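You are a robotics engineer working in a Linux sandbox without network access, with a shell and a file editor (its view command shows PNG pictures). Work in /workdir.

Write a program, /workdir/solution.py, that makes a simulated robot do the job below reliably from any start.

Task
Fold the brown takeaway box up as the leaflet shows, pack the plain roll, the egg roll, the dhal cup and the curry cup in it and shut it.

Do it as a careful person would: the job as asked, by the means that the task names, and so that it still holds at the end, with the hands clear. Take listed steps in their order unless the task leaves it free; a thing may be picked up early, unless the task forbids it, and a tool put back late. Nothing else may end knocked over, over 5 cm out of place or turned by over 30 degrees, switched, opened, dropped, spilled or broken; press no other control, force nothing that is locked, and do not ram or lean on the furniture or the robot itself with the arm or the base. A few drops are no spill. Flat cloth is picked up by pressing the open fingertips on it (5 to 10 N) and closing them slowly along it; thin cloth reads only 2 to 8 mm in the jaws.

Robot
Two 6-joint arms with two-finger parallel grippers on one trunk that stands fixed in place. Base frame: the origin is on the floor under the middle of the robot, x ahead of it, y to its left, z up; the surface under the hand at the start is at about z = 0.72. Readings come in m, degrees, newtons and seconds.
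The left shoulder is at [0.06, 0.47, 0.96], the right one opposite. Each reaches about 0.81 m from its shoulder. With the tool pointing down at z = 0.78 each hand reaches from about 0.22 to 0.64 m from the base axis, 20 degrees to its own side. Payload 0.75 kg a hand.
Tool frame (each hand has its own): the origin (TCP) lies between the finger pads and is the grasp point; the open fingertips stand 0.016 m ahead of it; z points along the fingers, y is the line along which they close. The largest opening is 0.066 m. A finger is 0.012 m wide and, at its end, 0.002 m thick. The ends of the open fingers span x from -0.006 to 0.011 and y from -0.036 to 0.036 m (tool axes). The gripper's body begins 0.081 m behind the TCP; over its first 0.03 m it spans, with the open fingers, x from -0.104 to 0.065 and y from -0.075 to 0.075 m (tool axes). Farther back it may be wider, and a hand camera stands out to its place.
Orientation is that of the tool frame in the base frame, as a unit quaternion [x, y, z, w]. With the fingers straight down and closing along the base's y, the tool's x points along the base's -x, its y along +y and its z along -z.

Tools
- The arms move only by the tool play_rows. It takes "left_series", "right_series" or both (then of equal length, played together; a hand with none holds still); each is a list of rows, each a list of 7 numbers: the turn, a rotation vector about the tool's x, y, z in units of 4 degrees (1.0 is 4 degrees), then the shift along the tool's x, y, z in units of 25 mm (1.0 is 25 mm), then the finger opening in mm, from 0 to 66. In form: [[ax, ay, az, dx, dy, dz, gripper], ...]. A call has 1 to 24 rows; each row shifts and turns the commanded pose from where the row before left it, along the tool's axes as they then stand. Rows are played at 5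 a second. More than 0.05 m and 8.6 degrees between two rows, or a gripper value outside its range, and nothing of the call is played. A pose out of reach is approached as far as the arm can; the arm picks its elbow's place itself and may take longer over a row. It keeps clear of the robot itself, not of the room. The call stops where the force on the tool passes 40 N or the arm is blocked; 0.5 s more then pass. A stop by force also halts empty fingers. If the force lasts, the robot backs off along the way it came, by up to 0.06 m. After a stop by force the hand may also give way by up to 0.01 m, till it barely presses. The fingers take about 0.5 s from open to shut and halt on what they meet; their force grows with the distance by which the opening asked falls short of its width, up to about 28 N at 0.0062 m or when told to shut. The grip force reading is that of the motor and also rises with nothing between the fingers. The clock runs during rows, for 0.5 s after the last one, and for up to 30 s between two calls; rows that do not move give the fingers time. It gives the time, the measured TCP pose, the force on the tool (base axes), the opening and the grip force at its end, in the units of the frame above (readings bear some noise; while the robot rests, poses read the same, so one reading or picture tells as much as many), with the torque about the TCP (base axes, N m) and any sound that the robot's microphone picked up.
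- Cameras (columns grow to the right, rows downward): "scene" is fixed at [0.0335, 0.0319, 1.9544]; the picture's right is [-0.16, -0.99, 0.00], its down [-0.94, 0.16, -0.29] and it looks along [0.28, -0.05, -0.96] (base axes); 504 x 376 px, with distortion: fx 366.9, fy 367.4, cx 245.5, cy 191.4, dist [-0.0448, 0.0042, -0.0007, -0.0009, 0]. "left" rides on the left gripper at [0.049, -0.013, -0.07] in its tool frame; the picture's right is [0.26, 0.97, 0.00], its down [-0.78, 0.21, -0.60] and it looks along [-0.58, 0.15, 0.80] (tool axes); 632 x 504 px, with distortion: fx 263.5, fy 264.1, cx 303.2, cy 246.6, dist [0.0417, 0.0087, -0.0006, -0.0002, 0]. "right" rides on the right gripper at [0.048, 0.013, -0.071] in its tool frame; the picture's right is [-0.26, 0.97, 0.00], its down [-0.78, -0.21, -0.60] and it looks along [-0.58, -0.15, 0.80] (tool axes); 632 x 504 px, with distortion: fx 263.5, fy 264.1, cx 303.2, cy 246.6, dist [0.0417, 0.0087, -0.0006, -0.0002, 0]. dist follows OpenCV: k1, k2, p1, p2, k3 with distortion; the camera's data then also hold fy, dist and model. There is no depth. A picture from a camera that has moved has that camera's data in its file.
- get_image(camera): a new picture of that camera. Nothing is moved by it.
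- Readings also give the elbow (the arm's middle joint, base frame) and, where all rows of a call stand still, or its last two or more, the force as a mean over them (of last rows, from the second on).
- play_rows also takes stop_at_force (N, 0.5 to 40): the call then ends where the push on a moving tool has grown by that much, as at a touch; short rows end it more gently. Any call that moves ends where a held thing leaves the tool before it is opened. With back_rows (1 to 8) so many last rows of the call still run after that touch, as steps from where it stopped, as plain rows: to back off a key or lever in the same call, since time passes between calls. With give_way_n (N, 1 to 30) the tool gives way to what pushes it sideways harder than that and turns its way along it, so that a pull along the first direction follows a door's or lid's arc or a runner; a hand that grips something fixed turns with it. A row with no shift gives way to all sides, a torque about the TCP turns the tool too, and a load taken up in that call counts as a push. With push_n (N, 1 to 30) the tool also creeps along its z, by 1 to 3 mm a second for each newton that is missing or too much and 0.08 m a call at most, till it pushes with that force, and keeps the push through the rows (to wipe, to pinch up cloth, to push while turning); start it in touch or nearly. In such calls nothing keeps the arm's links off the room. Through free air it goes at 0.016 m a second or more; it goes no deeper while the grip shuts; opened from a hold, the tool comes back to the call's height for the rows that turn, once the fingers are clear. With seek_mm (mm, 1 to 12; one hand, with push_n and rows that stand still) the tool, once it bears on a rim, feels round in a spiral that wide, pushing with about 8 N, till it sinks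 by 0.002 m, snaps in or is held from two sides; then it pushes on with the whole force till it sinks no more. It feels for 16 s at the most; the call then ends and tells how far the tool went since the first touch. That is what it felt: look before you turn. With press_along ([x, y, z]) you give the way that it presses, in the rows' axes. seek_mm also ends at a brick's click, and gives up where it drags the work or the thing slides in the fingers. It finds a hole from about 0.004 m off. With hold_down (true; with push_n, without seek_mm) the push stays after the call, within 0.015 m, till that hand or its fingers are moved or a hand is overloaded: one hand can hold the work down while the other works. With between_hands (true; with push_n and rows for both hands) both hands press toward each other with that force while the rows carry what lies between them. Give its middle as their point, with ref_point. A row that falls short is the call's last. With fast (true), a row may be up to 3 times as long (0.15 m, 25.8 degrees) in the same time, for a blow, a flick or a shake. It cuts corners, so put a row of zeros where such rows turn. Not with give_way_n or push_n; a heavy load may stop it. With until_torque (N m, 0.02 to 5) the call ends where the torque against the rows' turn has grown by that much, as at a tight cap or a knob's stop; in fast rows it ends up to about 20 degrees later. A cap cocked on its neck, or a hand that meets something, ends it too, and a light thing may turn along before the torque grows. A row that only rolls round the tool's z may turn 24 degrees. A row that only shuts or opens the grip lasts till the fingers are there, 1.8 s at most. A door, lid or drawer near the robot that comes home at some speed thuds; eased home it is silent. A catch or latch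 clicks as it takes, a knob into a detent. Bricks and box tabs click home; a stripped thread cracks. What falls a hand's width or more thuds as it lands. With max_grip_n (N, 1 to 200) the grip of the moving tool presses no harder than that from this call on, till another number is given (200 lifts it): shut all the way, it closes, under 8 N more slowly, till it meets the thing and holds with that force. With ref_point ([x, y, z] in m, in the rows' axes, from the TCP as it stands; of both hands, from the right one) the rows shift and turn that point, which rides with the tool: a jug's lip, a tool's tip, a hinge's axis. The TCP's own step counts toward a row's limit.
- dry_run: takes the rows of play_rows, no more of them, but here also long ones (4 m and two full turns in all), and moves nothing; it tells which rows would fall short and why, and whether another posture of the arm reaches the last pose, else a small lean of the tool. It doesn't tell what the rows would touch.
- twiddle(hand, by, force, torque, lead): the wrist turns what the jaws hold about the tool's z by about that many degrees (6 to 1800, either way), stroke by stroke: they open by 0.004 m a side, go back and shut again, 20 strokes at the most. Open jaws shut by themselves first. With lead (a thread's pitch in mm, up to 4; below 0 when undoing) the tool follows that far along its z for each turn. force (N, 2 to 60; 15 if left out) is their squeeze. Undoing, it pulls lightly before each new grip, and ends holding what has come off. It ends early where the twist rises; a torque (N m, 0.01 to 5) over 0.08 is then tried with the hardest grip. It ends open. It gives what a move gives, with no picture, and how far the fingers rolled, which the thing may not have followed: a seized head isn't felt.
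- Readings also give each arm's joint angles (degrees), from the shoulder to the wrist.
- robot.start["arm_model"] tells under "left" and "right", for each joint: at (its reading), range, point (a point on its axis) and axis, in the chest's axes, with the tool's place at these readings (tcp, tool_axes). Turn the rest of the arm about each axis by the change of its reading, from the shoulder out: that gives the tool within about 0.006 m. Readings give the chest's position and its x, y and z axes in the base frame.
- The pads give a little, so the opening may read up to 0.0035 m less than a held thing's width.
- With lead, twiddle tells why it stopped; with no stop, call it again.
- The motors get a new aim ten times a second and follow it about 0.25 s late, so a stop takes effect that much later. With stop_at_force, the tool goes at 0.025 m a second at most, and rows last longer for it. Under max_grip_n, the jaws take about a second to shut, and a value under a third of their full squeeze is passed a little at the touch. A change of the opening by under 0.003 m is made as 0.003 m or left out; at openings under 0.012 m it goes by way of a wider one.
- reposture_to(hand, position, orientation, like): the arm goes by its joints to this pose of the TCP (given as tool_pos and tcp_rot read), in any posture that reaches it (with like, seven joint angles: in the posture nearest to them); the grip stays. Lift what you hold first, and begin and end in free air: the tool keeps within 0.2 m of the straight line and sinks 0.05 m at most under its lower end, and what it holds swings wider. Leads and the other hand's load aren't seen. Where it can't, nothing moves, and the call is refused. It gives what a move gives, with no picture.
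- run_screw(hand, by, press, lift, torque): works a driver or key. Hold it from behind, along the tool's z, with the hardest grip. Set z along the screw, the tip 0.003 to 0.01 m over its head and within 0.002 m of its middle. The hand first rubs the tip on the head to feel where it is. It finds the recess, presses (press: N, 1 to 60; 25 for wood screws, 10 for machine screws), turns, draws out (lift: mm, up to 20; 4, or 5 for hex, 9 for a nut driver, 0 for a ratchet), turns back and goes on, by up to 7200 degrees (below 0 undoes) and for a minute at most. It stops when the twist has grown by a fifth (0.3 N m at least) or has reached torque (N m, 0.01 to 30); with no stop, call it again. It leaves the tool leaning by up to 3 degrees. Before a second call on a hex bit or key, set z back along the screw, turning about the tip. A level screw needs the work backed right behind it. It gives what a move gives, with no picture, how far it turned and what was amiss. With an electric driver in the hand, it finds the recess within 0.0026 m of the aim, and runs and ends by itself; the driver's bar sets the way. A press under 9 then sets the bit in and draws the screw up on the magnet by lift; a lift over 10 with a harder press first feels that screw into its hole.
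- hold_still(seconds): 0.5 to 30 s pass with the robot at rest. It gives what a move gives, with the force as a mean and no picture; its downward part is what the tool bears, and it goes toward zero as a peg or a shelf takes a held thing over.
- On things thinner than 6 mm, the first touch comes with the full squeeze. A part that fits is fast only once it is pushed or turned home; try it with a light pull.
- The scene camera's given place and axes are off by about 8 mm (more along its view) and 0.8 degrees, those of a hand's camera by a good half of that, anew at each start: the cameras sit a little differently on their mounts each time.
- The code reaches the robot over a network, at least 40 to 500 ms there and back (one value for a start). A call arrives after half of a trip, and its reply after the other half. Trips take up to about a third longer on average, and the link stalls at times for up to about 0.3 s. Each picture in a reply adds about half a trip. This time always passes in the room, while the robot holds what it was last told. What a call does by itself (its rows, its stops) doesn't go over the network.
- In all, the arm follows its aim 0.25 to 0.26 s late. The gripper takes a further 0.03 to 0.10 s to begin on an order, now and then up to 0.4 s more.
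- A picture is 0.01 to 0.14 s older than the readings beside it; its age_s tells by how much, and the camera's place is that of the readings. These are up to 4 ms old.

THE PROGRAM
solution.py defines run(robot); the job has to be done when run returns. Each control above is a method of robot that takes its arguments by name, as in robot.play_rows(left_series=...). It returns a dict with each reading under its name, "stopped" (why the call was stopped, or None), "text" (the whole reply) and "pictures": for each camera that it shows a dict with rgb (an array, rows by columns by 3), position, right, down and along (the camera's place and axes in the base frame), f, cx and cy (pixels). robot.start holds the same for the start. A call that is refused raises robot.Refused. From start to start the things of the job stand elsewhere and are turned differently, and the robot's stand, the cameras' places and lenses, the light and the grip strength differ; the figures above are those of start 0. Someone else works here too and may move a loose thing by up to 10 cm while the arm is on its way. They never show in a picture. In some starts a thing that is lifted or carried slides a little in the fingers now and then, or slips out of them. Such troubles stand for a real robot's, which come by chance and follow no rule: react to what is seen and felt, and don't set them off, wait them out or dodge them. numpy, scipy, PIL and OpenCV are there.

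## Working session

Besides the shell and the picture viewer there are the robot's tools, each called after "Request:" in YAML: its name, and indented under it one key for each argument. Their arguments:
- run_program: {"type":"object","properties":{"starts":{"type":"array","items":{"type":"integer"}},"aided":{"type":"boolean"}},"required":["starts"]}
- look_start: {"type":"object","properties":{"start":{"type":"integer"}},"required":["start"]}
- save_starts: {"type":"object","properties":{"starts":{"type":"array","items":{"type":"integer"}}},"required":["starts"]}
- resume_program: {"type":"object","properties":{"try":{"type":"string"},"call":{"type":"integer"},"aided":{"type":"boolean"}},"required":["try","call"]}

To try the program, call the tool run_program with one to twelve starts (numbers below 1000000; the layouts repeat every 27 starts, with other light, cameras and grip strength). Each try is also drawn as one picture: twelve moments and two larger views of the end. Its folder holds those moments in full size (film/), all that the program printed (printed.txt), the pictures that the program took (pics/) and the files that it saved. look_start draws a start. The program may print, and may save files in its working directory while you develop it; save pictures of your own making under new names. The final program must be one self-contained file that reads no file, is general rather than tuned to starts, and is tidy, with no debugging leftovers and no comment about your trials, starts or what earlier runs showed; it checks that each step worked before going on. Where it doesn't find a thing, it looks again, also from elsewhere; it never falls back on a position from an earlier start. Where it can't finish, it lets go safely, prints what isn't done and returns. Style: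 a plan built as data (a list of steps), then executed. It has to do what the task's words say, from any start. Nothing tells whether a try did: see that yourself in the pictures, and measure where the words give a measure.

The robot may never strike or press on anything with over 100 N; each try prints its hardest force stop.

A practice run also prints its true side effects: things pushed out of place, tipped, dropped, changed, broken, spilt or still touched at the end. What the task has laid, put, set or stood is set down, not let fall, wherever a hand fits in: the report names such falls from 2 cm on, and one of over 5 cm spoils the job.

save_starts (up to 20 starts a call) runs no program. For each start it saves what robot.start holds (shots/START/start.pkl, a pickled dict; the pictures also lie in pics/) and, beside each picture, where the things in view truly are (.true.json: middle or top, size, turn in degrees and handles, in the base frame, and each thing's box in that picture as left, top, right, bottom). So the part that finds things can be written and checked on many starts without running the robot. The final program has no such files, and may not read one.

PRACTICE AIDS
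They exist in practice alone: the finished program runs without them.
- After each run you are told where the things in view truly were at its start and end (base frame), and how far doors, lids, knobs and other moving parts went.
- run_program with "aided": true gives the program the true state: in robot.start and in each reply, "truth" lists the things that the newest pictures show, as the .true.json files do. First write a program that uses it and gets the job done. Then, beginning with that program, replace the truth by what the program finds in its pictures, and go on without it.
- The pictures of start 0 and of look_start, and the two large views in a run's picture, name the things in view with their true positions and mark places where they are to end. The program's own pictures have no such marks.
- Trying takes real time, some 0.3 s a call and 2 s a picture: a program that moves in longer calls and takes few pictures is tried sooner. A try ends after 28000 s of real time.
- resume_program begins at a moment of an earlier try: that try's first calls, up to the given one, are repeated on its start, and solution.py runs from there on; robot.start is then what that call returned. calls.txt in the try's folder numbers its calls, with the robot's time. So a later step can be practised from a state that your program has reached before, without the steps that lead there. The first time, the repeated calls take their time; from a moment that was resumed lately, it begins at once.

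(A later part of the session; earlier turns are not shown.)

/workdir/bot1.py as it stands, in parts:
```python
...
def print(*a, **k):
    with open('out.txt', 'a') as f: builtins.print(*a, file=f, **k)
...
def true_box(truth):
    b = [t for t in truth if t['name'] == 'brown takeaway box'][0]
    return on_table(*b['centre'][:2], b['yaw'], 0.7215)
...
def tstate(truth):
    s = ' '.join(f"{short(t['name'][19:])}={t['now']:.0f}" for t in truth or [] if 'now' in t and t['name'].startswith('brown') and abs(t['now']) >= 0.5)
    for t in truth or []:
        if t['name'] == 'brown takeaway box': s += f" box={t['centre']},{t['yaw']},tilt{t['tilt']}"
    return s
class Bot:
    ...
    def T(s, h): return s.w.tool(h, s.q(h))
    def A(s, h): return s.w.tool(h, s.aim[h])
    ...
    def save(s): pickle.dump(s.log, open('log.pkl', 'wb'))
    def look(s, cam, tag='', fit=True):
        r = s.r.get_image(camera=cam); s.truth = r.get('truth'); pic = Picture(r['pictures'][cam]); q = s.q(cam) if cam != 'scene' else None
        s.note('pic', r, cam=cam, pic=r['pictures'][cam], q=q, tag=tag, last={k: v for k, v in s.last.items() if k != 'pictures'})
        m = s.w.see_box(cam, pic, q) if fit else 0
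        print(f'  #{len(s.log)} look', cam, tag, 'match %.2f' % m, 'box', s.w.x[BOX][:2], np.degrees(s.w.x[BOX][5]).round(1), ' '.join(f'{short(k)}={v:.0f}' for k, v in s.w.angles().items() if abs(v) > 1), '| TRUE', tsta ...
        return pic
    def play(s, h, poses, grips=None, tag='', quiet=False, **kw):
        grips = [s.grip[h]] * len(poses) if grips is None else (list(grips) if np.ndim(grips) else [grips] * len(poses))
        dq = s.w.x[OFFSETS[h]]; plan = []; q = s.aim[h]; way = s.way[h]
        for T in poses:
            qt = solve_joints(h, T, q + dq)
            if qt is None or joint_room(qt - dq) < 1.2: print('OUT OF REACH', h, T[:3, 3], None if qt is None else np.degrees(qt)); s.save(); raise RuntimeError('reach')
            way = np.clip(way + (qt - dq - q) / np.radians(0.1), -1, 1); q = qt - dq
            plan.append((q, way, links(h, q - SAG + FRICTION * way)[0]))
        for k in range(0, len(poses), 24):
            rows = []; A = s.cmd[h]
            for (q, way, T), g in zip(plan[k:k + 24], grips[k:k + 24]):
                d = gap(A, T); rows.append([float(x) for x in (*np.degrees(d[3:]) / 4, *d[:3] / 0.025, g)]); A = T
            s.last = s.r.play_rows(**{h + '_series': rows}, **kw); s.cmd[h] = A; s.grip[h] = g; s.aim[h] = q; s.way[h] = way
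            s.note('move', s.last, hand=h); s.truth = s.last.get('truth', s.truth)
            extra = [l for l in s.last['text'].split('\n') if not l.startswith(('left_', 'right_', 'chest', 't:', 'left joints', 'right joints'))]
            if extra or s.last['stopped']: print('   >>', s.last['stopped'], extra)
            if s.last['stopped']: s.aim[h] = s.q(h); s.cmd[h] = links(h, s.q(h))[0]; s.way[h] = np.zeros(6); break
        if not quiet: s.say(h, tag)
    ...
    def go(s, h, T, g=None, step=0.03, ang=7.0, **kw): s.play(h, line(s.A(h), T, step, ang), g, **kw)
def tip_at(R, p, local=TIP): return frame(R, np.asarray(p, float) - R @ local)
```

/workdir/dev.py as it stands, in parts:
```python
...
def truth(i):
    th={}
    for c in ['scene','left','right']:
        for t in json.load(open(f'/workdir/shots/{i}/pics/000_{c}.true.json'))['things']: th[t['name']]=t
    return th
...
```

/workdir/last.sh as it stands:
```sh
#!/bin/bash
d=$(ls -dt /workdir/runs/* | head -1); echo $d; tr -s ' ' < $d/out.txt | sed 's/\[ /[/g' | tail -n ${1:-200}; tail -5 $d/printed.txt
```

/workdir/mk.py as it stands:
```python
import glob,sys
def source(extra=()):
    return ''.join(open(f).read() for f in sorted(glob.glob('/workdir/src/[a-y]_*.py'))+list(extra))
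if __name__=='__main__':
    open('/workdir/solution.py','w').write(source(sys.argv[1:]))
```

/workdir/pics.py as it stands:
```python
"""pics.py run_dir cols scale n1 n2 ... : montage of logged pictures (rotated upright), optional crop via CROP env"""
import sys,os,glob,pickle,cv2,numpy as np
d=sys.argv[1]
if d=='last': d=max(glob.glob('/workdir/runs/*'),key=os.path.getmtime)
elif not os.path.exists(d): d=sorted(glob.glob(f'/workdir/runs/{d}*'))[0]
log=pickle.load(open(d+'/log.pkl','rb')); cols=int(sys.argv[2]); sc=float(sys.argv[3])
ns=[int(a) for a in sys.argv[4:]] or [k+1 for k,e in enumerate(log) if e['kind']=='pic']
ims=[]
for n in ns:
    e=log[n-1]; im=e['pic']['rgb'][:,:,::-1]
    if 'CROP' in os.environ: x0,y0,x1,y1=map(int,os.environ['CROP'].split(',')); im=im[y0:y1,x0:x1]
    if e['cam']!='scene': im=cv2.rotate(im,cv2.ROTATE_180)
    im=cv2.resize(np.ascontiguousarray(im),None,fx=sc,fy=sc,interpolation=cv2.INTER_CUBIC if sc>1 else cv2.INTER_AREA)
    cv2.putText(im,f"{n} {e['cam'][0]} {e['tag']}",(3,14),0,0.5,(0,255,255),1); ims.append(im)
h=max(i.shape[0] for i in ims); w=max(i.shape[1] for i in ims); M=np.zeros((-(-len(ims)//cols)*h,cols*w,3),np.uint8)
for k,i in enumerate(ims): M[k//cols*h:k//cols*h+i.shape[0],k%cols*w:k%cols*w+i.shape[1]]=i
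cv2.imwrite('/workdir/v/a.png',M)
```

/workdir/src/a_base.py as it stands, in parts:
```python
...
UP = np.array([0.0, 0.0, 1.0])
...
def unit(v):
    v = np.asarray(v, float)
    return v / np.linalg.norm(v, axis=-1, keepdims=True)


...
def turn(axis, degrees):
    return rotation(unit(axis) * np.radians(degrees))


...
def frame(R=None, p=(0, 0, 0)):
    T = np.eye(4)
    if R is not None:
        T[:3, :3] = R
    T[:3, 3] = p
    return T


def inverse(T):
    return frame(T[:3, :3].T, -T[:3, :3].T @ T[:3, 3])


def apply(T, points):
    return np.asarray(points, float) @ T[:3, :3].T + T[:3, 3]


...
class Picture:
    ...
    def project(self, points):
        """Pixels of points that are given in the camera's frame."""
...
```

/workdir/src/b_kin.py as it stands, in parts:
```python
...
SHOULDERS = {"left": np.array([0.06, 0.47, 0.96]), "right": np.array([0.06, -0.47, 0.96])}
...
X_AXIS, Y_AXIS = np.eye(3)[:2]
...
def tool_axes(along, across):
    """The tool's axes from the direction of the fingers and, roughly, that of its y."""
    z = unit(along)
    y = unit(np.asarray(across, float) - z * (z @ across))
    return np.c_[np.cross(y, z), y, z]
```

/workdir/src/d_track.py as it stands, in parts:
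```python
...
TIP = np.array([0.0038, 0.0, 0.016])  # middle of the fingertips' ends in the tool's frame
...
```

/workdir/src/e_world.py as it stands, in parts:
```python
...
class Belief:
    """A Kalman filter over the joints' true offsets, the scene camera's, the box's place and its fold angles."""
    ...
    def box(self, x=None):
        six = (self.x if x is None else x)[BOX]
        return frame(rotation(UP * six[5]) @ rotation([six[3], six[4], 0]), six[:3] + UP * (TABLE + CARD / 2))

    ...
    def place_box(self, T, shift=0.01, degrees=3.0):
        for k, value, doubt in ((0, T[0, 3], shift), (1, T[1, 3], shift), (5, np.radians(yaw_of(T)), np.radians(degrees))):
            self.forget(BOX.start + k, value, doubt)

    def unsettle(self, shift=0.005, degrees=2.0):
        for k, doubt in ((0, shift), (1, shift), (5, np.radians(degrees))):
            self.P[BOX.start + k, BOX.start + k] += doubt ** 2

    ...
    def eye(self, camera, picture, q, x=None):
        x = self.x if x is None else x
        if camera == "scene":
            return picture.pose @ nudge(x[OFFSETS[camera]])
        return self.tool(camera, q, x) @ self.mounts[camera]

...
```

```bash
cd /workdir && python3 - <<'EOF'
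s=open('bot1.py').read()
s=s.replace("('left_', 'right_', 'chest', 't:',","('left_', 'right_', 'chest', 't:', 'stop',")
open('bot1.py','w').write(s)
EOF
cat > t6.py <<'EOF'
def ang(b,n):
    a=[t['now'] for t in b.truth if t['name'].endswith('box '+n)]
    return a[0] if a else np.nan
def run(robot):
    b=Bot(robot); h='left'; w=b.w
    w.place_box(true_box(b.truth),0.001,0.4)
    b.look(h)
    B=w.box()
    R=tool_axes(-UP,X_AXIS)   # +y finger toward +x of the box
    y=-0.04
    b.go(h,B@tip_at(R,[-0.09,y,0.10]),quiet=True); b.look(h)
    b.go(h,B@tip_at(R,[-0.118,y,0.03]),quiet=True); b.look(h)
    L=0.0533
    for press,sq in ((0.014,10),):
        B=w.box()
        def A_at(t,p,g): return B@tip_at(turn(Y_AXIS,t)@R,p,TIP+[0,g/2000,0])
        x=-0.0865
        b.go(h,A_at(-8,[x,y,0.012],66),66,step=0.01,quiet=True)
        b.go(h,A_at(-8,[x,y,0.0015-press],66),step=0.004,tag='down')
        b.play(h,[A_at(-8,[x,y,0.0015-press],66)]*6,0,tag='close',max_grip_n=sq)
        for t in (-5,-2,1,4,7,11,15,20,25,30,36,42,48):
            b.play(h,[A_at(t,[x,y,0.0015-press],64)],0,quiet=True)
            M=inverse(true_box(b.truth))@b.T(h); g=b.last['left_width']
            print('   t',t,'LS',ang(b,'left side'),'w',g,b.last['left_gripper_force'],'A',(1000*apply(M,TIP+[0,g/2,0]))[::2].round(1),'B',(1000*apply(M,TIP+[0,-g/2,0]))[::2].round(1),'F',b.last['left_force'],b.last['left_wrist_torque'])
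            if t in (1,30): b.look(h,fit=False)
            if g<0.05: break
        b.play(h,[b.A(h)]*3,66,tag='open')
        b.go(h,b.A(h)@frame(None,[0,0,-0.045]),66,tag='back')
        b.go(h,B@tip_at(R,[-0.1,y,0.09]),66,quiet=True); 
        b.look(h,fit=False)
    b.save()
EOF
python3 mk.py bot1.py t6.py
```

```text
(no output)
```

Request:
run_program:
  starts: [0]
  aided: true

```text
start 0: the program ran to its end; ended at 19 s after 14 calls; force stops 1, the hardest at 42 N; side effects: none; picture: runs/012_start0/film.png
truly, at the start (base frame, m): brown takeaway box middle [0.371, 0.312, 0.721], turned 9.0 degrees; plain roll middle [0.619, 0.075, 0.733], turned 6.0 degrees; brown takeaway box inside top [0.371, 0.314, 0.723], turned 9.0 degrees; egg roll middle [0.47, -0.033, 0.733], turned -77.0 degrees; dhal cup middle [0.456, 0.054, 0.734], turned -112.0 degrees; curry cup middle [0.315, 0.034, 0.734], turned -126.0 degrees; brown takeaway box back wall middle [0.354, 0.419, 0.721], turned to -0.0 degrees (shut 90.0, open 0.0); brown takeaway box right back ear middle [0.476, 0.438, 0.721], turned to 0.0 degrees (shut 90.0, open 0.0); brown takeaway box right side middle [0.493, 0.332, 0.721], turned to 0.0 degrees (shut 90.0, open 0.0); brown takeaway box left back ear middle [0.233, 0.399, 0.721], turned to 0.0 degrees (shut 90.0, open 0.0); brown takeaway box left side middle [0.25, 0.293, 0.721], turned to -0.0 degrees (shut 90.0, open 0.0); brown takeaway box lid middle [0.338, 0.521, 0.721], turned to -0.0 degrees (shut 90.0, open 0.0); brown takeaway box front wall middle [0.388, 0.205, 0.721], turned to -0.0 degrees (shut 90.0, open 0.0); brown takeaway box right lid wing middle [0.448, 0.542, 0.721], turned to 0.0 degrees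 (shut 90.0, open 0.0); brown takeaway box wall top middle [0.393, 0.176, 0.721], turned to -0.0 degrees (shut 90.0, open 0.0); brown takeaway box right front ear middle [0.51, 0.226, 0.721], turned to -0.0 degrees (shut 90.0, open 0.0)
truly, at the end (base frame, m): brown takeaway box middle [0.375, 0.312, 0.722], turned 10.0 degrees; plain roll middle [0.619, 0.075, 0.733], turned 6.0 degrees; brown takeaway box inside top [0.375, 0.314, 0.723], turned 10.0 degrees; egg roll middle [0.47, -0.033, 0.733], turned -77.0 degrees; dhal cup middle [0.456, 0.054, 0.734], turned -112.0 degrees; curry cup middle [0.315, 0.034, 0.734], turned -126.0 degrees; brown takeaway box left side middle [0.254, 0.292, 0.722], turned to -0.3 degrees (shut 90.0, open 0.0); brown takeaway box left front ear middle [0.272, 0.186, 0.722], turned to 1.3 degrees (shut 90.0, open 0.0); brown takeaway box front wall middle [0.394, 0.206, 0.722], turned to -0.0 degrees (shut 90.0, open 0.0); brown takeaway box wall top middle [0.399, 0.176, 0.722], turned to -0.0 degrees (shut 90.0, open 0.0); brown takeaway box left back ear middle [0.236, 0.398, 0.722], turned to 0.5 degrees (shut 90.0, open 0.0); brown takeaway box inner wall middle [0.404, 0.147, 0.722], turned to -0.0 degrees (shut 90.0, open 0.0); brown takeaway box back wall middle [0.357, 0.419, 0.722], turned to -0.0 degrees (shut 90.0, open 0.0); brown takeaway box right side middle [0.497, 0.333, 0.722], turned to -0.0 degrees (shut 90.0, open 0.0); brown takeaway box right front ear middle [0.515, 0.227, 0.722], turned to -0.0 degrees (shut 90.0, open 0.0); brown takeaway box left lid wing middle [0.228, 0.505, 0.722], turned to -0.0 degrees (shut 90.0, open 0.0)
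truly, parts that move: brown takeaway box back wall turns from 90 (shut) to 0 (open) degrees: -0 at the start, -0.1 to 0.1 on the way, -0 at the end; brown takeaway box right back ear turns from 90 (shut) to 0 (open) degrees: 0 at the start, 0 to 0 on the way, 0 at the end; brown takeaway box right side turns from 90 (shut) to 0 (open) degrees: 0 at the start, 0 to 0 on the way, -0 at the end; brown takeaway box left back ear turns from 90 (shut) to 0 (open) degrees: 0 at the start, 0 to 0.5 on the way, 0.5 at the end; brown takeaway box left side turns from 90 (shut) to 0 (open) degrees: -0 at the start, -5.3 to -0 on the way, -0.3 at the end; brown takeaway box lid turns from 90 (shut) to 0 (open) degrees: -0 at the start, -0 to -0 on the way, -0 at the end; brown takeaway box front wall turns from 90 (shut) to 0 (open) degrees: -0 at the start, -0 to -0 on the way, -0 at the end; brown takeaway box right lid wing turns from 90 (shut) to 0 (open) degrees: 0 at the start, 0 to 0 on the way, 0 at the end
```

```bash
cd /workdir && ./last.sh
```

```text
/workdir/runs/012_start0
 #1 look left match 0.91 box [0.3708 0.3121] 9.0 | TRUE box=[0.371, 0.312, 0.721],9.0,tilt0
 #3 look left match 0.92 box [0.3707 0.3122] 9.0 | TRUE box=[0.371, 0.312, 0.721],9.0,tilt0
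 #5 look left match 0.99 box [0.3705 0.3123] 9.0 | TRUE box=[0.371, 0.312, 0.721],9.0,tilt0
 >> None ["left hand out of reach, approached as far as the arm can: row 2 (row 2: the arm would meet the robot's body; short by 0.005 m and 2.0 degrees)"]
#7 down l aim [-119.2 -40. -17.1] err [3.1 1.3 19.6] [0.3 3.8 -0.1] F [-5.6 10.5 35.3] w 0.066 0.1 LS=-5 LFE=1 box=[0.371, 0.312, 0.724],9.0,tilt1
 >> stopped in row 1 (left hand): the force on the tool passed its limit at 42 N (the readings are from after the stop); the commanded pose is now the measured one []
#8 close l aim [-117.9 -38.8 2.5] err [0. 0. 0.] [0. 0. 0.] F [-1.5 -0.5 3.3] w 0.0625 0.9 LS=-4 LFE=1 LBE=0 box=[0.371, 0.312, 0.724],9.0,tilt1
 >> None ["left hand out of reach, approached as far as the arm can: row 1 (row 1: the arm would meet the robot's body; short by 0.018 m and 1.0 degrees)"]
 t -5 LS -4.0 w 0.0526 4.4 A [-96.7 4.3] B [-149.1 0.5] F [-7.5, 1.9, 16.8] [-0.06, 0.48, -0.09]
 t -2 LS -0.3 w 0.0429 0.0 A [-95.8 4.1] B [-138.7 2.9] F [-3.0, 2.6, 2.2] [-0.04, -0.04, 0.03]
#11 open l aim [-118.5 -40. -13.6] err [5.1 -1.4 17.7] [0. 0.8 0.2] F [-1. 1.2 0.9] w 0.066 0.0 LFE=1 LBE=0 box=[0.375, 0.312, 0.722],10.0,tilt0
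#12 back l aim [-120.1 -40. 31.4] err [3.7 1.2 16. ] [-0.1 0.7 0.1] F [2.2 -2.9 -2.7] w 0.066 0.0 LFE=1 LBE=0 box=[0.375, 0.312, 0.722],10.0,tilt0
 #14 look left match 0.00 box [0.3705 0.3123] 9.0 | TRUE LFE=1 LBE=0 box=[0.375, 0.312, 0.722],10.0,tilt0
```

```bash
cd /workdir && cat > /tmp/ls.py <<'EOF'
import sys; sys.path.insert(0,'/workdir')
from dev import *
for i in range(27):
    t=truth(i); b=t['brown takeaway box']
    f=lambda n:'(%.2f %.2f%s)'%(*t[n]['centre'][:2],' %4d'%t[n]['yaw'] if 'roll' in n else '') if n in t else '?'
    print(i,'%.2f %.2f %3d'%(*b['centre'][:2],b['yaw']),*[f(n) for n in('plain roll','egg roll','dhal cup','curry cup')])
EOF
python3 /tmp/ls.py
```

```text
0 0.37 0.31   9 (0.62 0.07    6) (0.47 -0.03  -77) (0.46 0.05) (0.32 0.03)
1 0.39 0.24  34 (0.45 -0.04  -96) (0.57 -0.15  -89) (0.32 -0.04) (0.28 -0.13)
2 0.42 0.29 -15 (0.53 0.01  -86) (0.53 -0.09  -77) (0.39 -0.04) (0.30 -0.01)
3 0.39 0.30 -34 (0.52 0.05  -90) (0.51 -0.03  -85) (0.40 0.06) (0.32 0.05)
4 0.43 0.21  36 (0.58 -0.02  -11) (0.47 -0.14  -94) (0.40 -0.04) (0.34 -0.12)
5 0.53 0.33  -7 (0.38 0.04  172) (0.60 0.06 -106) (0.47 0.05) (0.51 -0.03)
6 0.48 0.20  -4 (0.58 -0.04  -97) (0.53 -0.15  -81) (0.33 -0.11) (0.47 -0.06)
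7 0.41 0.20  17 (0.56 -0.07  -88) (0.51 -0.14  101) (0.39 -0.07) (0.30 -0.10)
8 0.44 0.22  13 (0.48 -0.01  -80) (0.51 -0.09  -79) (0.30 -0.09) (0.29 -0.01)
9 0.44 0.22   4 (0.57 -0.08  -52) (0.44 -0.05 -177) (0.30 0.04) (0.29 -0.09)
10 0.48 0.18  -1 (0.59 -0.11 -108) (0.43 -0.12 -167) (0.34 -0.02) (0.35 -0.12)
11 0.50 0.26  13 (0.56 -0.01  -93) (0.42 0.02  -95) (0.30 -0.09) (0.39 -0.08)
12 0.38 0.17 -10 (0.42 -0.06   85) (0.57 -0.11   73) (0.34 -0.15) (0.45 -0.13)
13 0.49 0.26  -5 (0.57 0.01  -95) (0.62 -0.10  -90) (0.41 0.04) (0.46 -0.06)
14 0.38 0.25 -22 (0.51 0.01  -91) (0.43 -0.07   97) (0.32 -0.06) (0.63 -0.08)
15 0.38 0.24  11 (0.54 0.01 -106) (0.45 -0.10  -84) (0.33 -0.03) (0.43 -0.03)
16 0.47 0.19  18 (0.53 -0.05 -111) (0.58 -0.14  -90) (0.36 -0.05) (0.35 -0.15)
17 0.42 0.21  -3 (0.49 -0.04  -88) (0.55 -0.15  -91) (0.33 -0.10) (0.42 -0.11)
18 0.47 0.27  16 (0.50 0.01  -98) (0.55 -0.07  -79) (0.32 -0.09) (0.35 0.04)
19 0.44 0.34  10 (0.42 0.05  -93) (0.60 0.06  -90) (0.30 -0.01) (0.29 0.09)
20 0.40 0.23  22 (0.48 0.01  -90) (0.53 -0.08  -97) (0.42 -0.10) (0.32 -0.02)
21 0.40 0.28  -1 (0.56 0.04   78) (0.57 -0.03  -89) (0.28 0.04) (0.39 -0.03)
22 0.41 0.18   3 (0.54 -0.07  -95) (0.55 -0.13  -87) (0.38 -0.05) (0.44 -0.14)
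23 0.49 0.26  -9 (0.58 0.01   86) (0.59 -0.08  -81) (0.34 -0.07) (0.46 -0.06)
24 0.44 0.31 -18 (0.58 0.12  -89) (0.54 0.03 -108) (0.33 0.01) (0.40 0.03)
25 0.46 0.15  15 (0.56 -0.05  -90) (0.48 -0.16  -92) (0.36 -0.06) (0.35 -0.15)
26 0.44 0.21  -5 (0.56 -0.06  -84) (0.57 -0.14  -74) (0.29 -0.09) (0.39 -0.09)
```

```bash
cd /workdir && cat >> bot1.py <<'EOF'
def ang(b,n):
    a=[t['now'] for t in b.truth if t['name'].endswith('box '+n)]
    return a[0] if a else np.nan
def leaning(hand,p,deg,across=None):
    out=unit((p-SHOULDERS[hand])*[1,1,0]); along=out*np.sin(np.radians(deg))-UP*np.cos(np.radians(deg))
    return tool_axes(along,np.cross(UP,out) if across is None else across)
EOF
cat > t7.py <<'EOF'
def run(robot):
    b=Bot(robot); h='left'; w=b.w
    w.place_box(true_box(b.truth),0.001,0.4)
    b.look(h)
    B=w.box()
    R=tool_axes(-UP,X_AXIS)   # +y finger toward +x of the box
    y=0.02
    b.go(h,B@tip_at(R,[0.09,y,0.12]),quiet=True); b.look(h)
    b.go(h,B@tip_at(R,[0.122,y,0.04]),quiet=True); b.look(h)
    p=apply(B,[-0.01,-0.06,0]); Rr=leaning('right',p,35)
    b.go('right',tip_at(Rr,p+[-0.03,-0.1,0.16]),quiet=True); b.look('right')
    b.go('right',tip_at(Rr,p+[0,0,0.06]),quiet=True); b.look('right')
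    b.go('right',tip_at(Rr,p+[0,0,0.01]),40,quiet=True)
    b.go('right',tip_at(Rr,p+[0,0,-0.018]),step=0.004,tag='pin')
    w.unsettle(0.003,1); b.look(h)
    L=0.0533
    for push in (0.008,):
        B=w.box()
        def B_at(t,p): return B@tip_at(turn(Y_AXIS,-t)@R,p,TIP+[0,0.033,0])
        b.go(h,B_at(-8,[0.156,y,0.008]),66,step=0.01,quiet=True)
        b.go(h,B_at(-8,[0.156,y,-0.003]),step=0.004,tag='down')
        b.go(h,B_at(-8,[0.1498-push,y,-0.003]),step=0.003,tag='in')
        for th in (3,6,10,15,20,26,32,40,50,60,70,80,90):
            r=L-push; c,s=np.cos(np.radians(th)),np.sin(np.radians(th))
            b.go(h,B_at(-8,[0.0965+r*c,y,-0.002+r*s]),quiet=True)
            M=inverse(true_box(b.truth))@b.T(h); g=b.last['left_width']
            print('   th',th,'RS',ang(b,'right side'),'B',(1000*apply(M,TIP+[0,g/2,0]))[::2].round(1),'F',b.last['left_force'],b.last['right_force'],tstate(b.truth))
            if th in (20,60): b.look(h,fit=False)
            if th>12 and ang(b,'right side')<3: break
        b.go(h,B_at(-8,[0.15,y,0.08]),66,tag='away'); 
        b.look(h,fit=False)
    b.save()
EOF
python3 mk.py bot1.py t7.py
```

```text
(no output)
```

Request:
run_program:
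  starts: [12]
  aided: true

```text
start 12: the program ran to its end; ended at 24 s after 24 calls; force stops 0; side effects: order box is still touched; picture: runs/013_start12/film.png
truly, at the start (base frame, m): brown takeaway box middle [0.384, 0.166, 0.721], turned -10.0 degrees; plain roll middle [0.425, -0.055, 0.734], turned 85.0 degrees; brown takeaway box inside top [0.384, 0.167, 0.723], turned -10.0 degrees; egg roll middle [0.567, -0.107, 0.733], turned 73.0 degrees; dhal cup middle [0.344, -0.147, 0.734], turned -123.0 degrees; curry cup middle [0.453, -0.131, 0.734], turned 146.0 degrees; brown takeaway box front wall middle [0.365, 0.059, 0.721], turned to -0.0 degrees (shut 90.0, open 0.0); brown takeaway box wall top middle [0.359, 0.03, 0.721], turned to -0.0 degrees (shut 90.0, open 0.0); brown takeaway box left front ear middle [0.244, 0.082, 0.722], turned to -0.0 degrees (shut 90.0, open 0.0); brown takeaway box left side middle [0.263, 0.188, 0.721], turned to -0.0 degrees (shut 90.0, open 0.0); brown takeaway box inner wall middle [0.354, 0.001, 0.721], turned to -0.0 degrees (shut 90.0, open 0.0); brown takeaway box back wall middle [0.403, 0.272, 0.721], turned to -0.0 degrees (shut 90.0, open 0.0); brown takeaway box right front ear middle [0.486, 0.038, 0.721], turned to 0.0 degrees (shut 90.0, open 0.0); brown takeaway box right side middle [0.505, 0.144, 0.721], turned to 0.0 degrees (shut 90.0, open 0.0); brown takeaway box left back ear middle [0.282, 0.293, 0.721], turned to 0.0 degrees (shut 90.0, open 0.0); folded orange t-shirt middle [0.469, -0.372, 0.749], turned -89.0 degrees
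truly, at the end (base frame, m): brown takeaway box middle [0.384, 0.183, 0.721], turned -8.0 degrees; plain roll middle [0.425, -0.055, 0.733], turned 85.0 degrees; brown takeaway box inside top [0.384, 0.184, 0.723], turned -8.0 degrees; egg roll middle [0.567, -0.107, 0.733], turned 73.0 degrees; dhal cup middle [0.344, -0.147, 0.734], turned -123.0 degrees; curry cup middle [0.453, -0.131, 0.734], turned 146.0 degrees; brown takeaway box front wall middle [0.368, 0.075, 0.722], turned to 0.0 degrees (shut 90.0, open 0.0); brown takeaway box wall top middle [0.364, 0.046, 0.722], turned to -0.0 degrees (shut 90.0, open 0.0); brown takeaway box right side middle [0.506, 0.165, 0.722], turned to 0.0 degrees (shut 90.0, open 0.0); brown takeaway box inner wall middle [0.36, 0.017, 0.722], turned to -0.0 degrees (shut 90.0, open 0.0); brown takeaway box left front ear middle [0.247, 0.094, 0.722], turned to 0.0 degrees (shut 90.0, open 0.0); brown takeaway box left side middle [0.262, 0.2, 0.722], turned to 0.0 degrees (shut 90.0, open 0.0); brown takeaway box right back ear middle [0.521, 0.272, 0.722], turned to 0.0 degrees (shut 90.0, open 0.0); brown takeaway box right front ear middle [0.49, 0.059, 0.722], turned to 0.0 degrees (shut 90.0, open 0.0); brown takeaway box back wall middle [0.399, 0.29, 0.721], turned to -0.0 degrees (shut 90.0, open 0.0); brown takeaway box left back ear middle [0.277, 0.307, 0.722], turned to 0.0 degrees (shut 90.0, open 0.0)
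truly, parts that move: brown takeaway box front wall turns from 90 (shut) to 0 (open) degrees: -0 at the start, -0 to -0 on the way, 0 at the end; brown takeaway box wall top turns from 90 (shut) to 0 (open) degrees: -0 at the start, -0 to -0 on the way, -0 at the end; brown takeaway box left front ear turns from 90 (shut) to 0 (open) degrees: -0 at the start, -0 to -0 on the way, 0 at the end; brown takeaway box left side turns from 90 (shut) to 0 (open) degrees: -0 at the start, -0 to -0 on the way, 0 at the end; brown takeaway box inner wall turns from 90 (shut) to 0 (open) degrees: -0 at the start, -0 to -0 on the way, -0 at the end; brown takeaway box back wall turns from 90 (shut) to 0 (open) degrees: -0 at the start, -0 to -0 on the way, -0 at the end; brown takeaway box right front ear turns from 90 (shut) to 0 (open) degrees: 0 at the start, 0 to 0 on the way, 0 at the end; brown takeaway box right side turns from 90 (shut) to 0 (open) degrees: 0 at the start, 0 to 8.6 on the way, 0 at the end
```

```bash
cd /workdir && ./last.sh
```

```text
/workdir/runs/013_start12
 #1 look left match 0.96 box [0.3844 0.1654] -9.9 | TRUE box=[0.384, 0.166, 0.721],-10.0,tilt0
 #3 look left match 0.92 box [0.3852 0.1652] -10.3 | TRUE box=[0.384, 0.166, 0.721],-10.0,tilt0
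 #5 look left match 0.97 box [0.3853 0.165 ] -10.2 | TRUE box=[0.384, 0.166, 0.721],-10.0,tilt0
 #7 look right match 0.97 box [0.3855 0.1653] -10.3 | TRUE box=[0.384, 0.166, 0.721],-10.0,tilt0
 #9 look right match 0.97 box [0.3856 0.1656] -10.2 | TRUE box=[0.384, 0.166, 0.721],-10.0,tilt0
#11 pin r aim [-10.8 -60.4 -17.7] err [5.4 12.8 24.4] [2.3 -1.1 -0.1] F [-3.8 -10.1 16.8] w 0.0399 0.1 box=[0.39, 0.178, 0.722],-10.0,tilt0
 #12 look left match 1.00 box [0.3909 0.1729] -10.5 | TRUE box=[0.39, 0.178, 0.721],-10.0,tilt0
#14 down l aim [123.3 20. 1.6] err [0.7 -3.3 4.2] [-0.5 0.3 -0.1] F [-7.5 2.1 7. ] w 0.0653 0.1 box=[0.39, 0.178, 0.721],-10.0,tilt0
#15 in l aim [109.1 20. 1.6] err [6.9 -1.8 3.9] [-0.8 -0.9 0.4] F [14.3 -4.5 -2. ] w 0.066 0.1 box=[0.39, 0.179, 0.721],-10.0,tilt0
 th 3 RS 0.0 B [151.8 1.2] F [13.6, -5.1, -3.1] [-3.1, -6.0, 15.6] box=[0.387, 0.18, 0.721],-9.0,tilt0
 th 6 RS 0.2 B [151.6 1.2] F [12.4, -4.5, -3.9] [-2.5, -6.2, 14.9] box=[0.386, 0.181, 0.721],-9.0,tilt0
 th 10 RS 3.4 B [151.7 4.2] F [14.9, -6.6, -4.7] [-3.2, -6.8, 15.4] RS=3 box=[0.386, 0.181, 0.721],-9.0,tilt0
 th 15 RS 6.5 B [150.8 7.2] F [13.9, -6.3, -5.1] [-3.7, -4.8, 14.9] RS=6 box=[0.386, 0.181, 0.722],-9.0,tilt0
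 th 20 RS 8.6 B [150.6 9.7] F [14.4, -5.5, -6.0] [-3.5, -5.9, 13.9] RS=9 box=[0.385, 0.182, 0.722],-8.0,tilt0
 #21 look left match 0.00 box [0.3909 0.1729] -10.5 | TRUE RS=9 box=[0.385, 0.182, 0.722],-8.0,tilt0
 th 26 RS 0.0 B [144.4 13.2] F [9.5, -5.9, -4.0] [-2.2, -4.0, 13.5] box=[0.384, 0.183, 0.721],-8.0,tilt0
#23 away l aim [117.3 20. 84.6] err [-1.3 0.5 -4.8] [-0.1 0.7 0.3] F [0.1 -0.6 -3.2] w 0.066 0.0 box=[0.384, 0.183, 0.721],-8.0,tilt0
 #24 look left match 0.00 box [0.3909 0.1729] -10.5 | TRUE box=[0.384, 0.183, 0.721],-8.0,tilt0
```

```bash
cd /workdir && cat > t7.py <<'EOF'
def run(robot):
    b=Bot(robot); h='left'; w=b.w
    w.place_box(true_box(b.truth),0.001,0.4)
    b.look(h)
    B=w.box()
    R=tool_axes(-UP,X_AXIS)   # +y finger toward +x of the box
    p=apply(B,[-0.01,-0.06,0]); Rr=leaning('right',p,40)
    b.go('right',tip_at(Rr,p+[-0.03,-0.1,0.16]),quiet=True); b.look('right')
    b.go('right',tip_at(Rr,p+[0,0,0.06]),quiet=True); b.look('right')
    b.go('right',tip_at(Rr,p+[0,0,0.01]),50,quiet=True)
    b.go('right',tip_at(Rr,p+[0,0,-0.018]),step=0.004,tag='pin')
    w.unsettle(0.02,5)
    R=tool_axes(-UP,Y_AXIS)
    b.go(h,B@tip_at(R,[0.0,0.27,0.14]),quiet=True); b.look(h)
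    def B_at(t,p): return B@tip_at(turn(X_AXIS,-t)@R,p,TIP+[0,0.033,0])
    b.go(h,B_at(30,[0,0.34,0.06]),quiet=True); b.look(h)
    for lean,deep in ((58,0.004),(62,0.010),(45,0.012),(30,0.012)):
        B=w.box()
        b.go(h,B_at(lean,[0,0.345,0.02]),66,step=0.02,quiet=True); b.look(h); B=w.box()
        b.go(h,B_at(lean,[0,0.342,-0.0015-deep]),step=0.004,tag='down')
        for y in (0.332,0.324,0.316,0.308,0.30):
            b.go(h,B_at(lean,[0,y,-0.0015-deep]),step=0.004,quiet=True)
            M=inverse(B)@b.T(h); g=b.last['left_width']
            print('   y',y,'B',(1000*apply(M,TIP+[0,g/2,0]))[1:].round(1),'F',b.last['left_force'],b.last['right_force'],tstate(b.truth))
        b.look(h,fit=False)
        b.go(h,B_at(lean,[0,0.30,0.02]),step=0.006,tag='up')
        b.look(h,fit=False)
        if abs(ang(b,'lid flap'))+abs(ang(b,'lid'))>1: break
        w.unsettle(0.02,5)
    b.save()
EOF
python3 mk.py bot1.py t7.py
```

```text
(no output)
```

Request:
run_program:
  starts: [25]
  aided: true

```text
start 25: the program ran to its end; ended at 29 s after 22 calls; force stops 0; side effects: order box is still touched; order box flap is still touched; picture: runs/014_start25/film.png
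truly, at the start (base frame, m): brown takeaway box middle [0.463, 0.152, 0.721], turned 15.0 degrees; plain roll middle [0.565, -0.051, 0.733], turned -90.0 degrees; brown takeaway box inside top [0.462, 0.154, 0.723], turned 15.0 degrees; egg roll middle [0.476, -0.16, 0.733], turned -92.0 degrees; dhal cup middle [0.364, -0.063, 0.734], turned 105.0 degrees; curry cup middle [0.35, -0.146, 0.734], turned -71.0 degrees; brown takeaway box left side middle [0.344, 0.121, 0.721], turned to 0.0 degrees (shut 90.0, open 0.0); brown takeaway box left back ear middle [0.316, 0.224, 0.721], turned to 0.0 degrees (shut 90.0, open 0.0); brown takeaway box back wall middle [0.435, 0.257, 0.721], turned to -0.0 degrees (shut 90.0, open 0.0); brown takeaway box left front ear middle [0.372, 0.017, 0.721], turned to -0.0 degrees (shut 90.0, open 0.0); brown takeaway box left lid wing middle [0.299, 0.331, 0.721], turned to 0.0 degrees (shut 90.0, open 0.0); brown takeaway box front wall middle [0.491, 0.048, 0.721], turned to -0.0 degrees (shut 90.0, open 0.0); brown takeaway box lid middle [0.408, 0.357, 0.721], turned to 0.0 degrees (shut 90.0, open 0.0); brown takeaway box wall top middle [0.499, 0.019, 0.721], turned to -0.0 degrees (shut 90.0, open 0.0); brown takeaway box right side middle [0.582, 0.184, 0.721], turned to 0.0 degrees (shut 90.0, open 0.0); brown takeaway box right back ear middle [0.554, 0.288, 0.721], turned to 0.0 degrees (shut 90.0, open 0.0)
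truly, at the end (base frame, m): brown takeaway box middle [0.485, 0.145, 0.721], turned 13.0 degrees; plain roll middle [0.567, -0.057, 0.733], turned -84.0 degrees; brown takeaway box inside top [0.485, 0.146, 0.723], turned 13.0 degrees; egg roll middle [0.476, -0.16, 0.733], turned -92.0 degrees; dhal cup middle [0.364, -0.063, 0.734], turned 105.0 degrees; curry cup middle [0.35, -0.146, 0.734], turned -71.0 degrees; brown takeaway box lid flap middle [0.415, 0.446, 0.738], turned to 2.2 degrees (shut 90.0, open 0.0); brown takeaway box front wall middle [0.51, 0.039, 0.722], turned to 0.0 degrees (shut 90.0, open 0.0); brown takeaway box wall top middle [0.517, 0.01, 0.722], turned to -0.0 degrees (shut 90.0, open 0.0); brown takeaway box left front ear middle [0.39, 0.012, 0.722], turned to 0.0 degrees (shut 90.0, open 0.0); brown takeaway box inner wall middle [0.523, -0.018, 0.722], turned to 0.0 degrees (shut 90.0, open 0.0); brown takeaway box left side middle [0.365, 0.117, 0.722], turned to 0.0 degrees (shut 90.0, open 0.0); brown takeaway box lid middle [0.437, 0.35, 0.729], turned to 3.9 degrees (shut 90.0, open 0.0); brown takeaway box right front ear middle [0.63, 0.068, 0.722], turned to 0.0 degrees (shut 90.0, open 0.0); brown takeaway box right side middle [0.605, 0.173, 0.722], turned to 0.0 degrees (shut 90.0, open 0.0); brown takeaway box left lid wing middle [0.327, 0.328, 0.729], turned to 0.0 degrees (shut 90.0, open 0.0)
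truly, parts that move: brown takeaway box left side turns from 90 (shut) to 0 (open) degrees: 0 at the start, 0 to 0 on the way, 0 at the end; brown takeaway box left back ear turns from 90 (shut) to 0 (open) degrees: 0 at the start, 0 to 0 on the way, 0 at the end; brown takeaway box back wall turns from 90 (shut) to 0 (open) degrees: -0 at the start, -0 to -0 on the way, 0 at the end; brown takeaway box left front ear turns from 90 (shut) to 0 (open) degrees: -0 at the start, -0 to -0 on the way, 0 at the end; brown takeaway box left lid wing turns from 90 (shut) to 0 (open) degrees: 0 at the start, 0 to 0 on the way, 0 at the end; brown takeaway box front wall turns from 90 (shut) to 0 (open) degrees: -0 at the start, -0 to -0 on the way, 0 at the end; brown takeaway box lid turns from 90 (shut) to 0 (open) degrees: 0 at the start, 0 to 3.9 on the way, 3.9 at the end; brown takeaway box wall top turns from 90 (shut) to 0 (open) degrees: -0 at the start, -0 to -0 on the way, -0 at the end
```

```bash
cd /workdir && ./last.sh
```

```text
/workdir/runs/014_start25
 #1 look left match 0.96 box [0.4631 0.152 ] 15.0 | TRUE box=[0.463, 0.152, 0.721],15.0,tilt0
 #3 look right match 0.96 box [0.4632 0.1522] 15.0 | TRUE box=[0.463, 0.152, 0.721],15.0,tilt0
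 #5 look right match 0.97 box [0.4633 0.1522] 15.2 | TRUE box=[0.463, 0.152, 0.721],15.0,tilt0
#7 pin r aim [-10.5 -60.1 -18.1] err [9.7 7.9 22.5] [1.4 -2. 0.3] F [-8.2 -7.6 14.1] w 0.05 0.1 box=[0.469, 0.162, 0.721],15.0,tilt0
 #9 look left match 1.00 box [0.4704 0.1612] 15.4 | TRUE box=[0.469, 0.162, 0.721],15.0,tilt0
 #11 look left match 0.99 box [0.466 0.1609] 14.8 | TRUE box=[0.47, 0.163, 0.721],15.0,tilt0
 #13 look left match 0.99 box [0.465 0.1612] 14.7 | TRUE box=[0.47, 0.163, 0.721],15.0,tilt0
#14 down l aim [0. 324.5 22.5] err [2.8 -5.7 6.5] [-1.7 -0.4 0.2] F [-10.1 0.9 20.6] w 0.0659 0.1 box=[0.47, 0.163, 0.721],15.0,tilt0
 y 0.332 B [335.1 1. ] F [-4.5, 11.0, 11.2] [-3.7, -6.5, 11.7] box=[0.47, 0.163, 0.721],15.0,tilt0
 y 0.324 B [328.5 1.1] F [-0.2, 9.6, 5.9] [-2.3, -6.5, 11.3] box=[0.474, 0.161, 0.721],14.0,tilt0
 y 0.316 B [325.4 1.2] F [0.3, 13.3, 4.7] [-2.5, -6.9, 11.1] box=[0.477, 0.158, 0.721],12.0,tilt0
 y 0.308 B [319.7 0.8] F [-1.6, 14.9, 6.0] [-5.4, -10.9, 16.8] box=[0.481, 0.153, 0.721],12.0,tilt0
 y 0.3 B [314.4 0.9] F [0.4, 13.4, 4.7] [-2.4, -8.9, 14.1] box=[0.484, 0.148, 0.721],12.0,tilt0
 #20 look left match 0.00 box [0.465 0.1612] 14.7 | TRUE box=[0.484, 0.147, 0.721],12.0,tilt0
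#21 up l aim [-0. 282.5 48. ] err [7.7 9.8 0.8] [-0.1 -0.8 2.3] F [5.7 9.9 -3.6] w 0.066 0.1 LF=2 lid=4 box=[0.485, 0.145, 0.721],13.0,tilt0
 #22 look left match 0.00 box [0.465 0.1612] 14.7 | TRUE LF=2 lid=4 box=[0.485, 0.145, 0.721],13.0,tilt0
```

```bash
cd /workdir && python3 pics.py last 2 0.8 9 13 20 22
```

```text
(no output)
```

View /workdir/v/a.png

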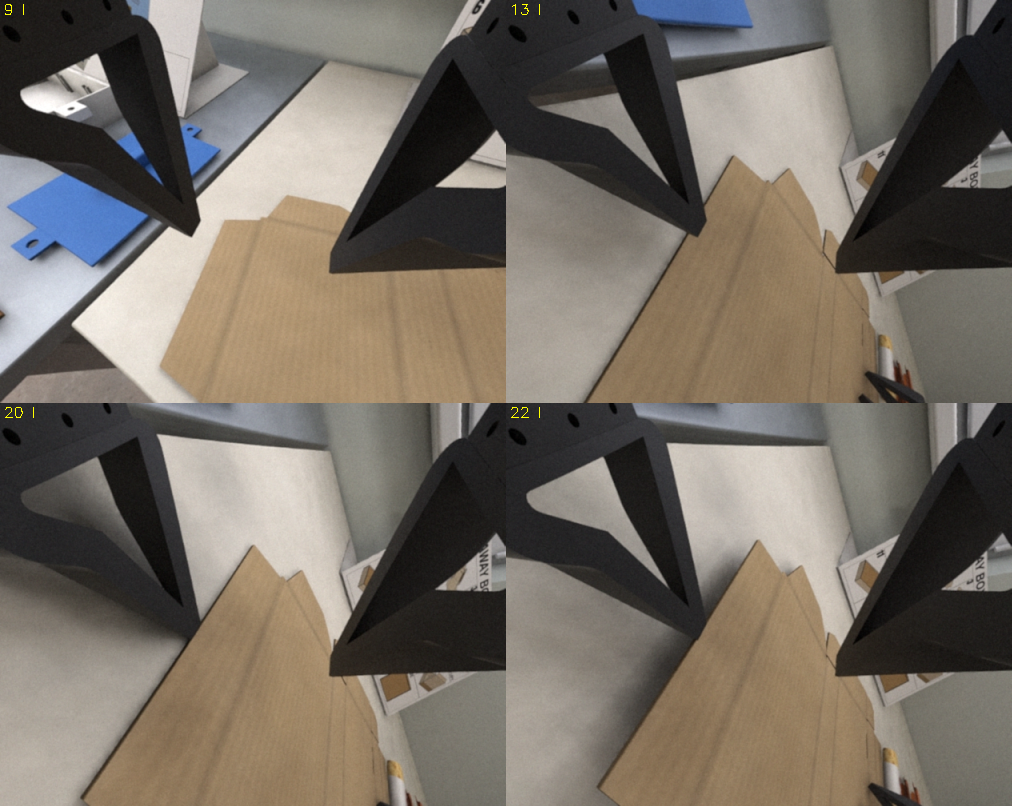

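View /workdir/runs/014_start25/film.png

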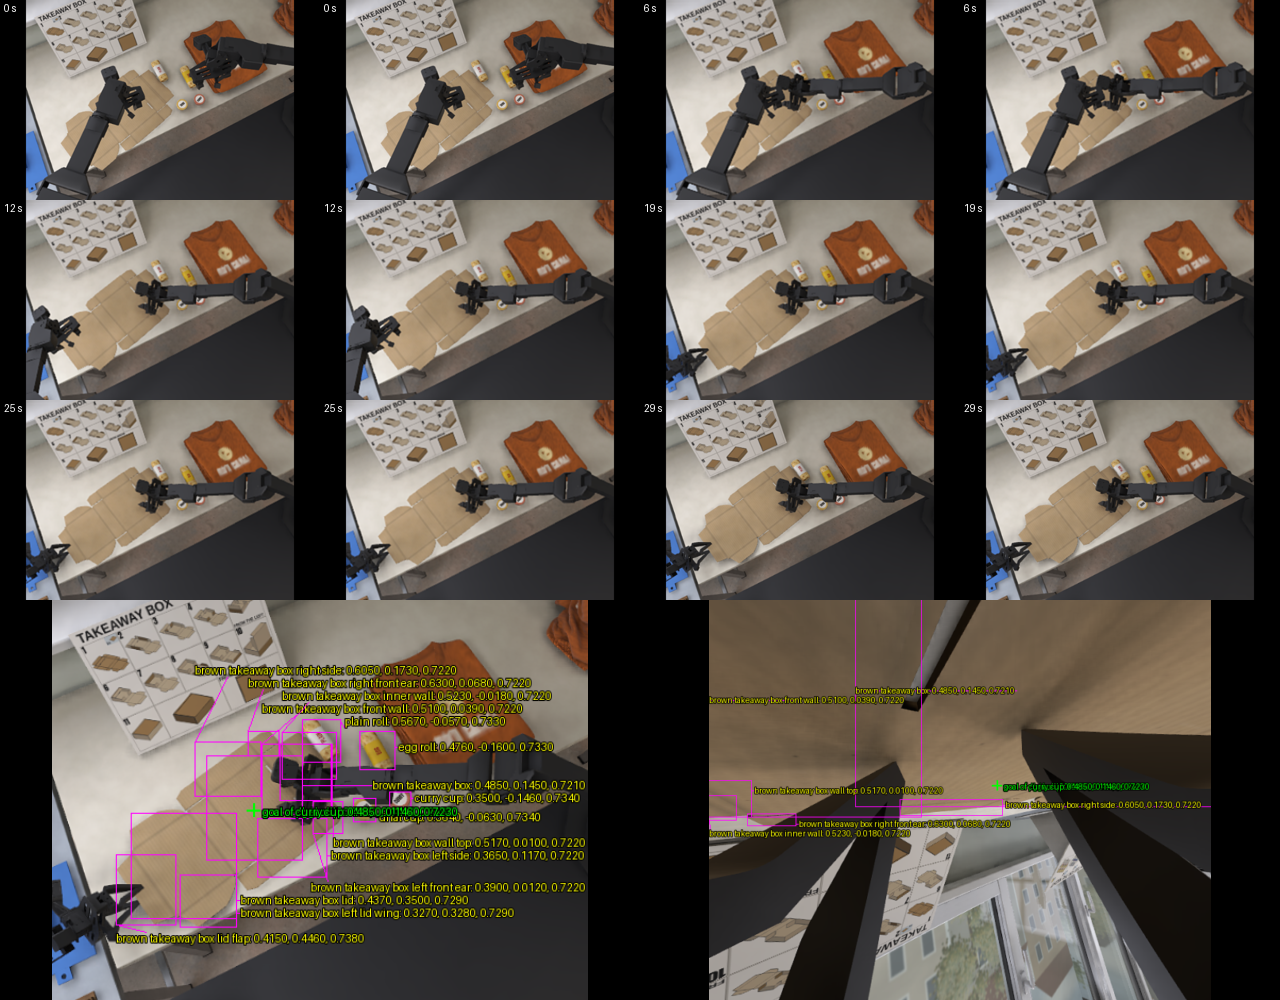

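```bash
cd /workdir && cat > /tmp/tb.py <<'EOF'
import sys; sys.path.insert(0,'/workdir')
from dev import *
log=pickle.load(open('/workdir/runs/014_start25/log.pkl','rb'))
def ortho(n,z,x0=0.1,x1=1.1,y0=0.35,y1=0.95,s=0.002):
    e=log[n-1]; pic=Picture(e['pic']); w=Belief(); w.x=e['x']; w.mounts=e['mounts']
    E=w.eye(e['cam'],pic,e['q'])
    X,Y=np.meshgrid(np.arange(x1,x0,-s),np.arange(y1,y0,-s),indexing='ij')
    P=apply(inverse(E),np.stack([X,Y,np.full_like(X,z)],-1)); px=pic.project(P).astype(np.float32)
    im=cv2.remap(pic.rgb[:,:,::-1].astype(np.uint8),px[...,0],px[...,1],cv2.INTER_LINEAR); im[P[...,2]<0.01]=0
    for y in np.arange(0.4,0.95,0.1): c=int((y1-y)/s); im[:8,c]=(0,255,255); cv2.putText(im,'%.1f'%y,(c-10,20),0,0.35,(0,255,255))
    for x in np.arange(0.2,1.1,0.1): r=int((x1-x)/s); im[r,:8]=(0,255,255); cv2.putText(im,'%.1f'%x,(10,r+3),0,0.35,(0,255,255))
    print(n,E[:3,3])
    return im
cv2.imwrite('/workdir/v/a.png',np.hstack([ortho(n,0.72) for n in (9,11,13)]))
EOF
python3 /tmp/tb.py
```

```text
9 [0.3535 0.3877 0.9535]
11 [0.3304 0.4714 0.884 ]
13 [0.3229 0.5298 0.8289]
```

View /workdir/v/a.png

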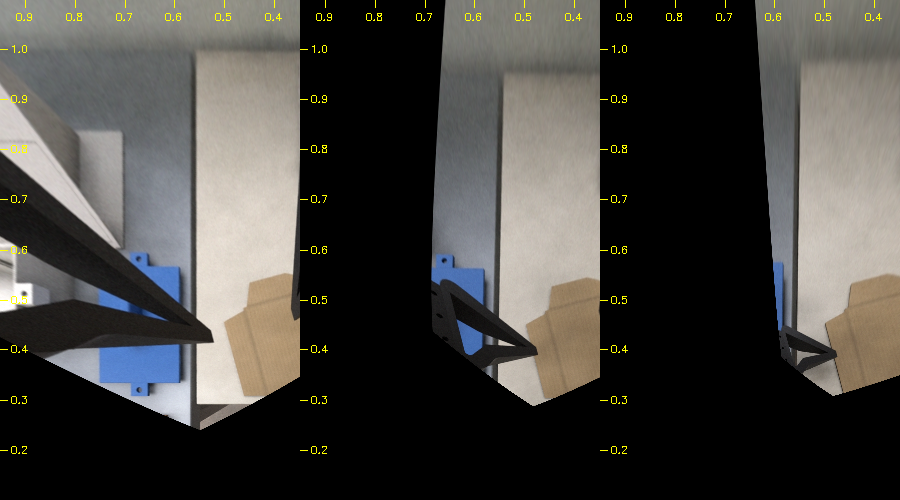

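```bash
cd /workdir
cat > t6.py <<'EOF'
def run(robot):
    b=Bot(robot); h='left'; w=b.w
    w.place_box(true_box(b.truth),0.001,0.4)
    b.look(h)
    B=w.box()
    R=tool_axes(-UP,X_AXIS)   # +y finger toward +x of the box
    y=0.24
    b.go(h,B@tip_at(R,[-0.09,y,0.12]),quiet=True); b.look(h)
    b.go(h,B@tip_at(R,[-0.108,y,0.04]),quiet=True); b.look(h)
    for press,sq in ((0.016,12),):
        B=w.box()
        def A_at(t,p,g): return B@tip_at(turn(Y_AXIS,t)@R,p,TIP+[0,g/2000,0])
        x=-0.080
        b.go(h,A_at(-12,[x,y,0.016],66),66,step=0.01,quiet=True)
        b.go(h,A_at(-12,[x,y,0.0015-press],66),step=0.004,tag='down')
        b.play(h,[A_at(-12,[x,y,0.0015-press],62)]*6,0,tag='close',max_grip_n=sq)
        for t in (-8,-4,0,4,8,12,16,20,25,30,36,42,48):
            b.play(h,[A_at(t,[x,y,0.0015-press],58)],0,quiet=True)
            M=inverse(true_box(b.truth))@b.T(h); g=b.last['left_width']
            print('   t',t,'LW',ang(b,'left lid wing'),'w',g,b.last['left_gripper_force'],'A',(1000*apply(M,TIP+[0,g/2,0]))[::2].round(1),'B',(1000*apply(M,TIP+[0,-g/2,0]))[::2].round(1),'F',b.last['left_force'],b.last['left_wrist_torque'])
            if t in (0,30): b.look(h,fit=False)
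            if g<0.03: break
        b.play(h,[b.A(h)]*3,66,tag='open')
        b.go(h,b.A(h)@frame(None,[0,0,-0.045]),66,tag='back')
        b.go(h,B@tip_at(R,[-0.1,y,0.09]),66,quiet=True); 
        b.look(h,fit=False)
    b.save()
EOF
python3 mk.py bot1.py t6.py
```

```text
(no output)
```

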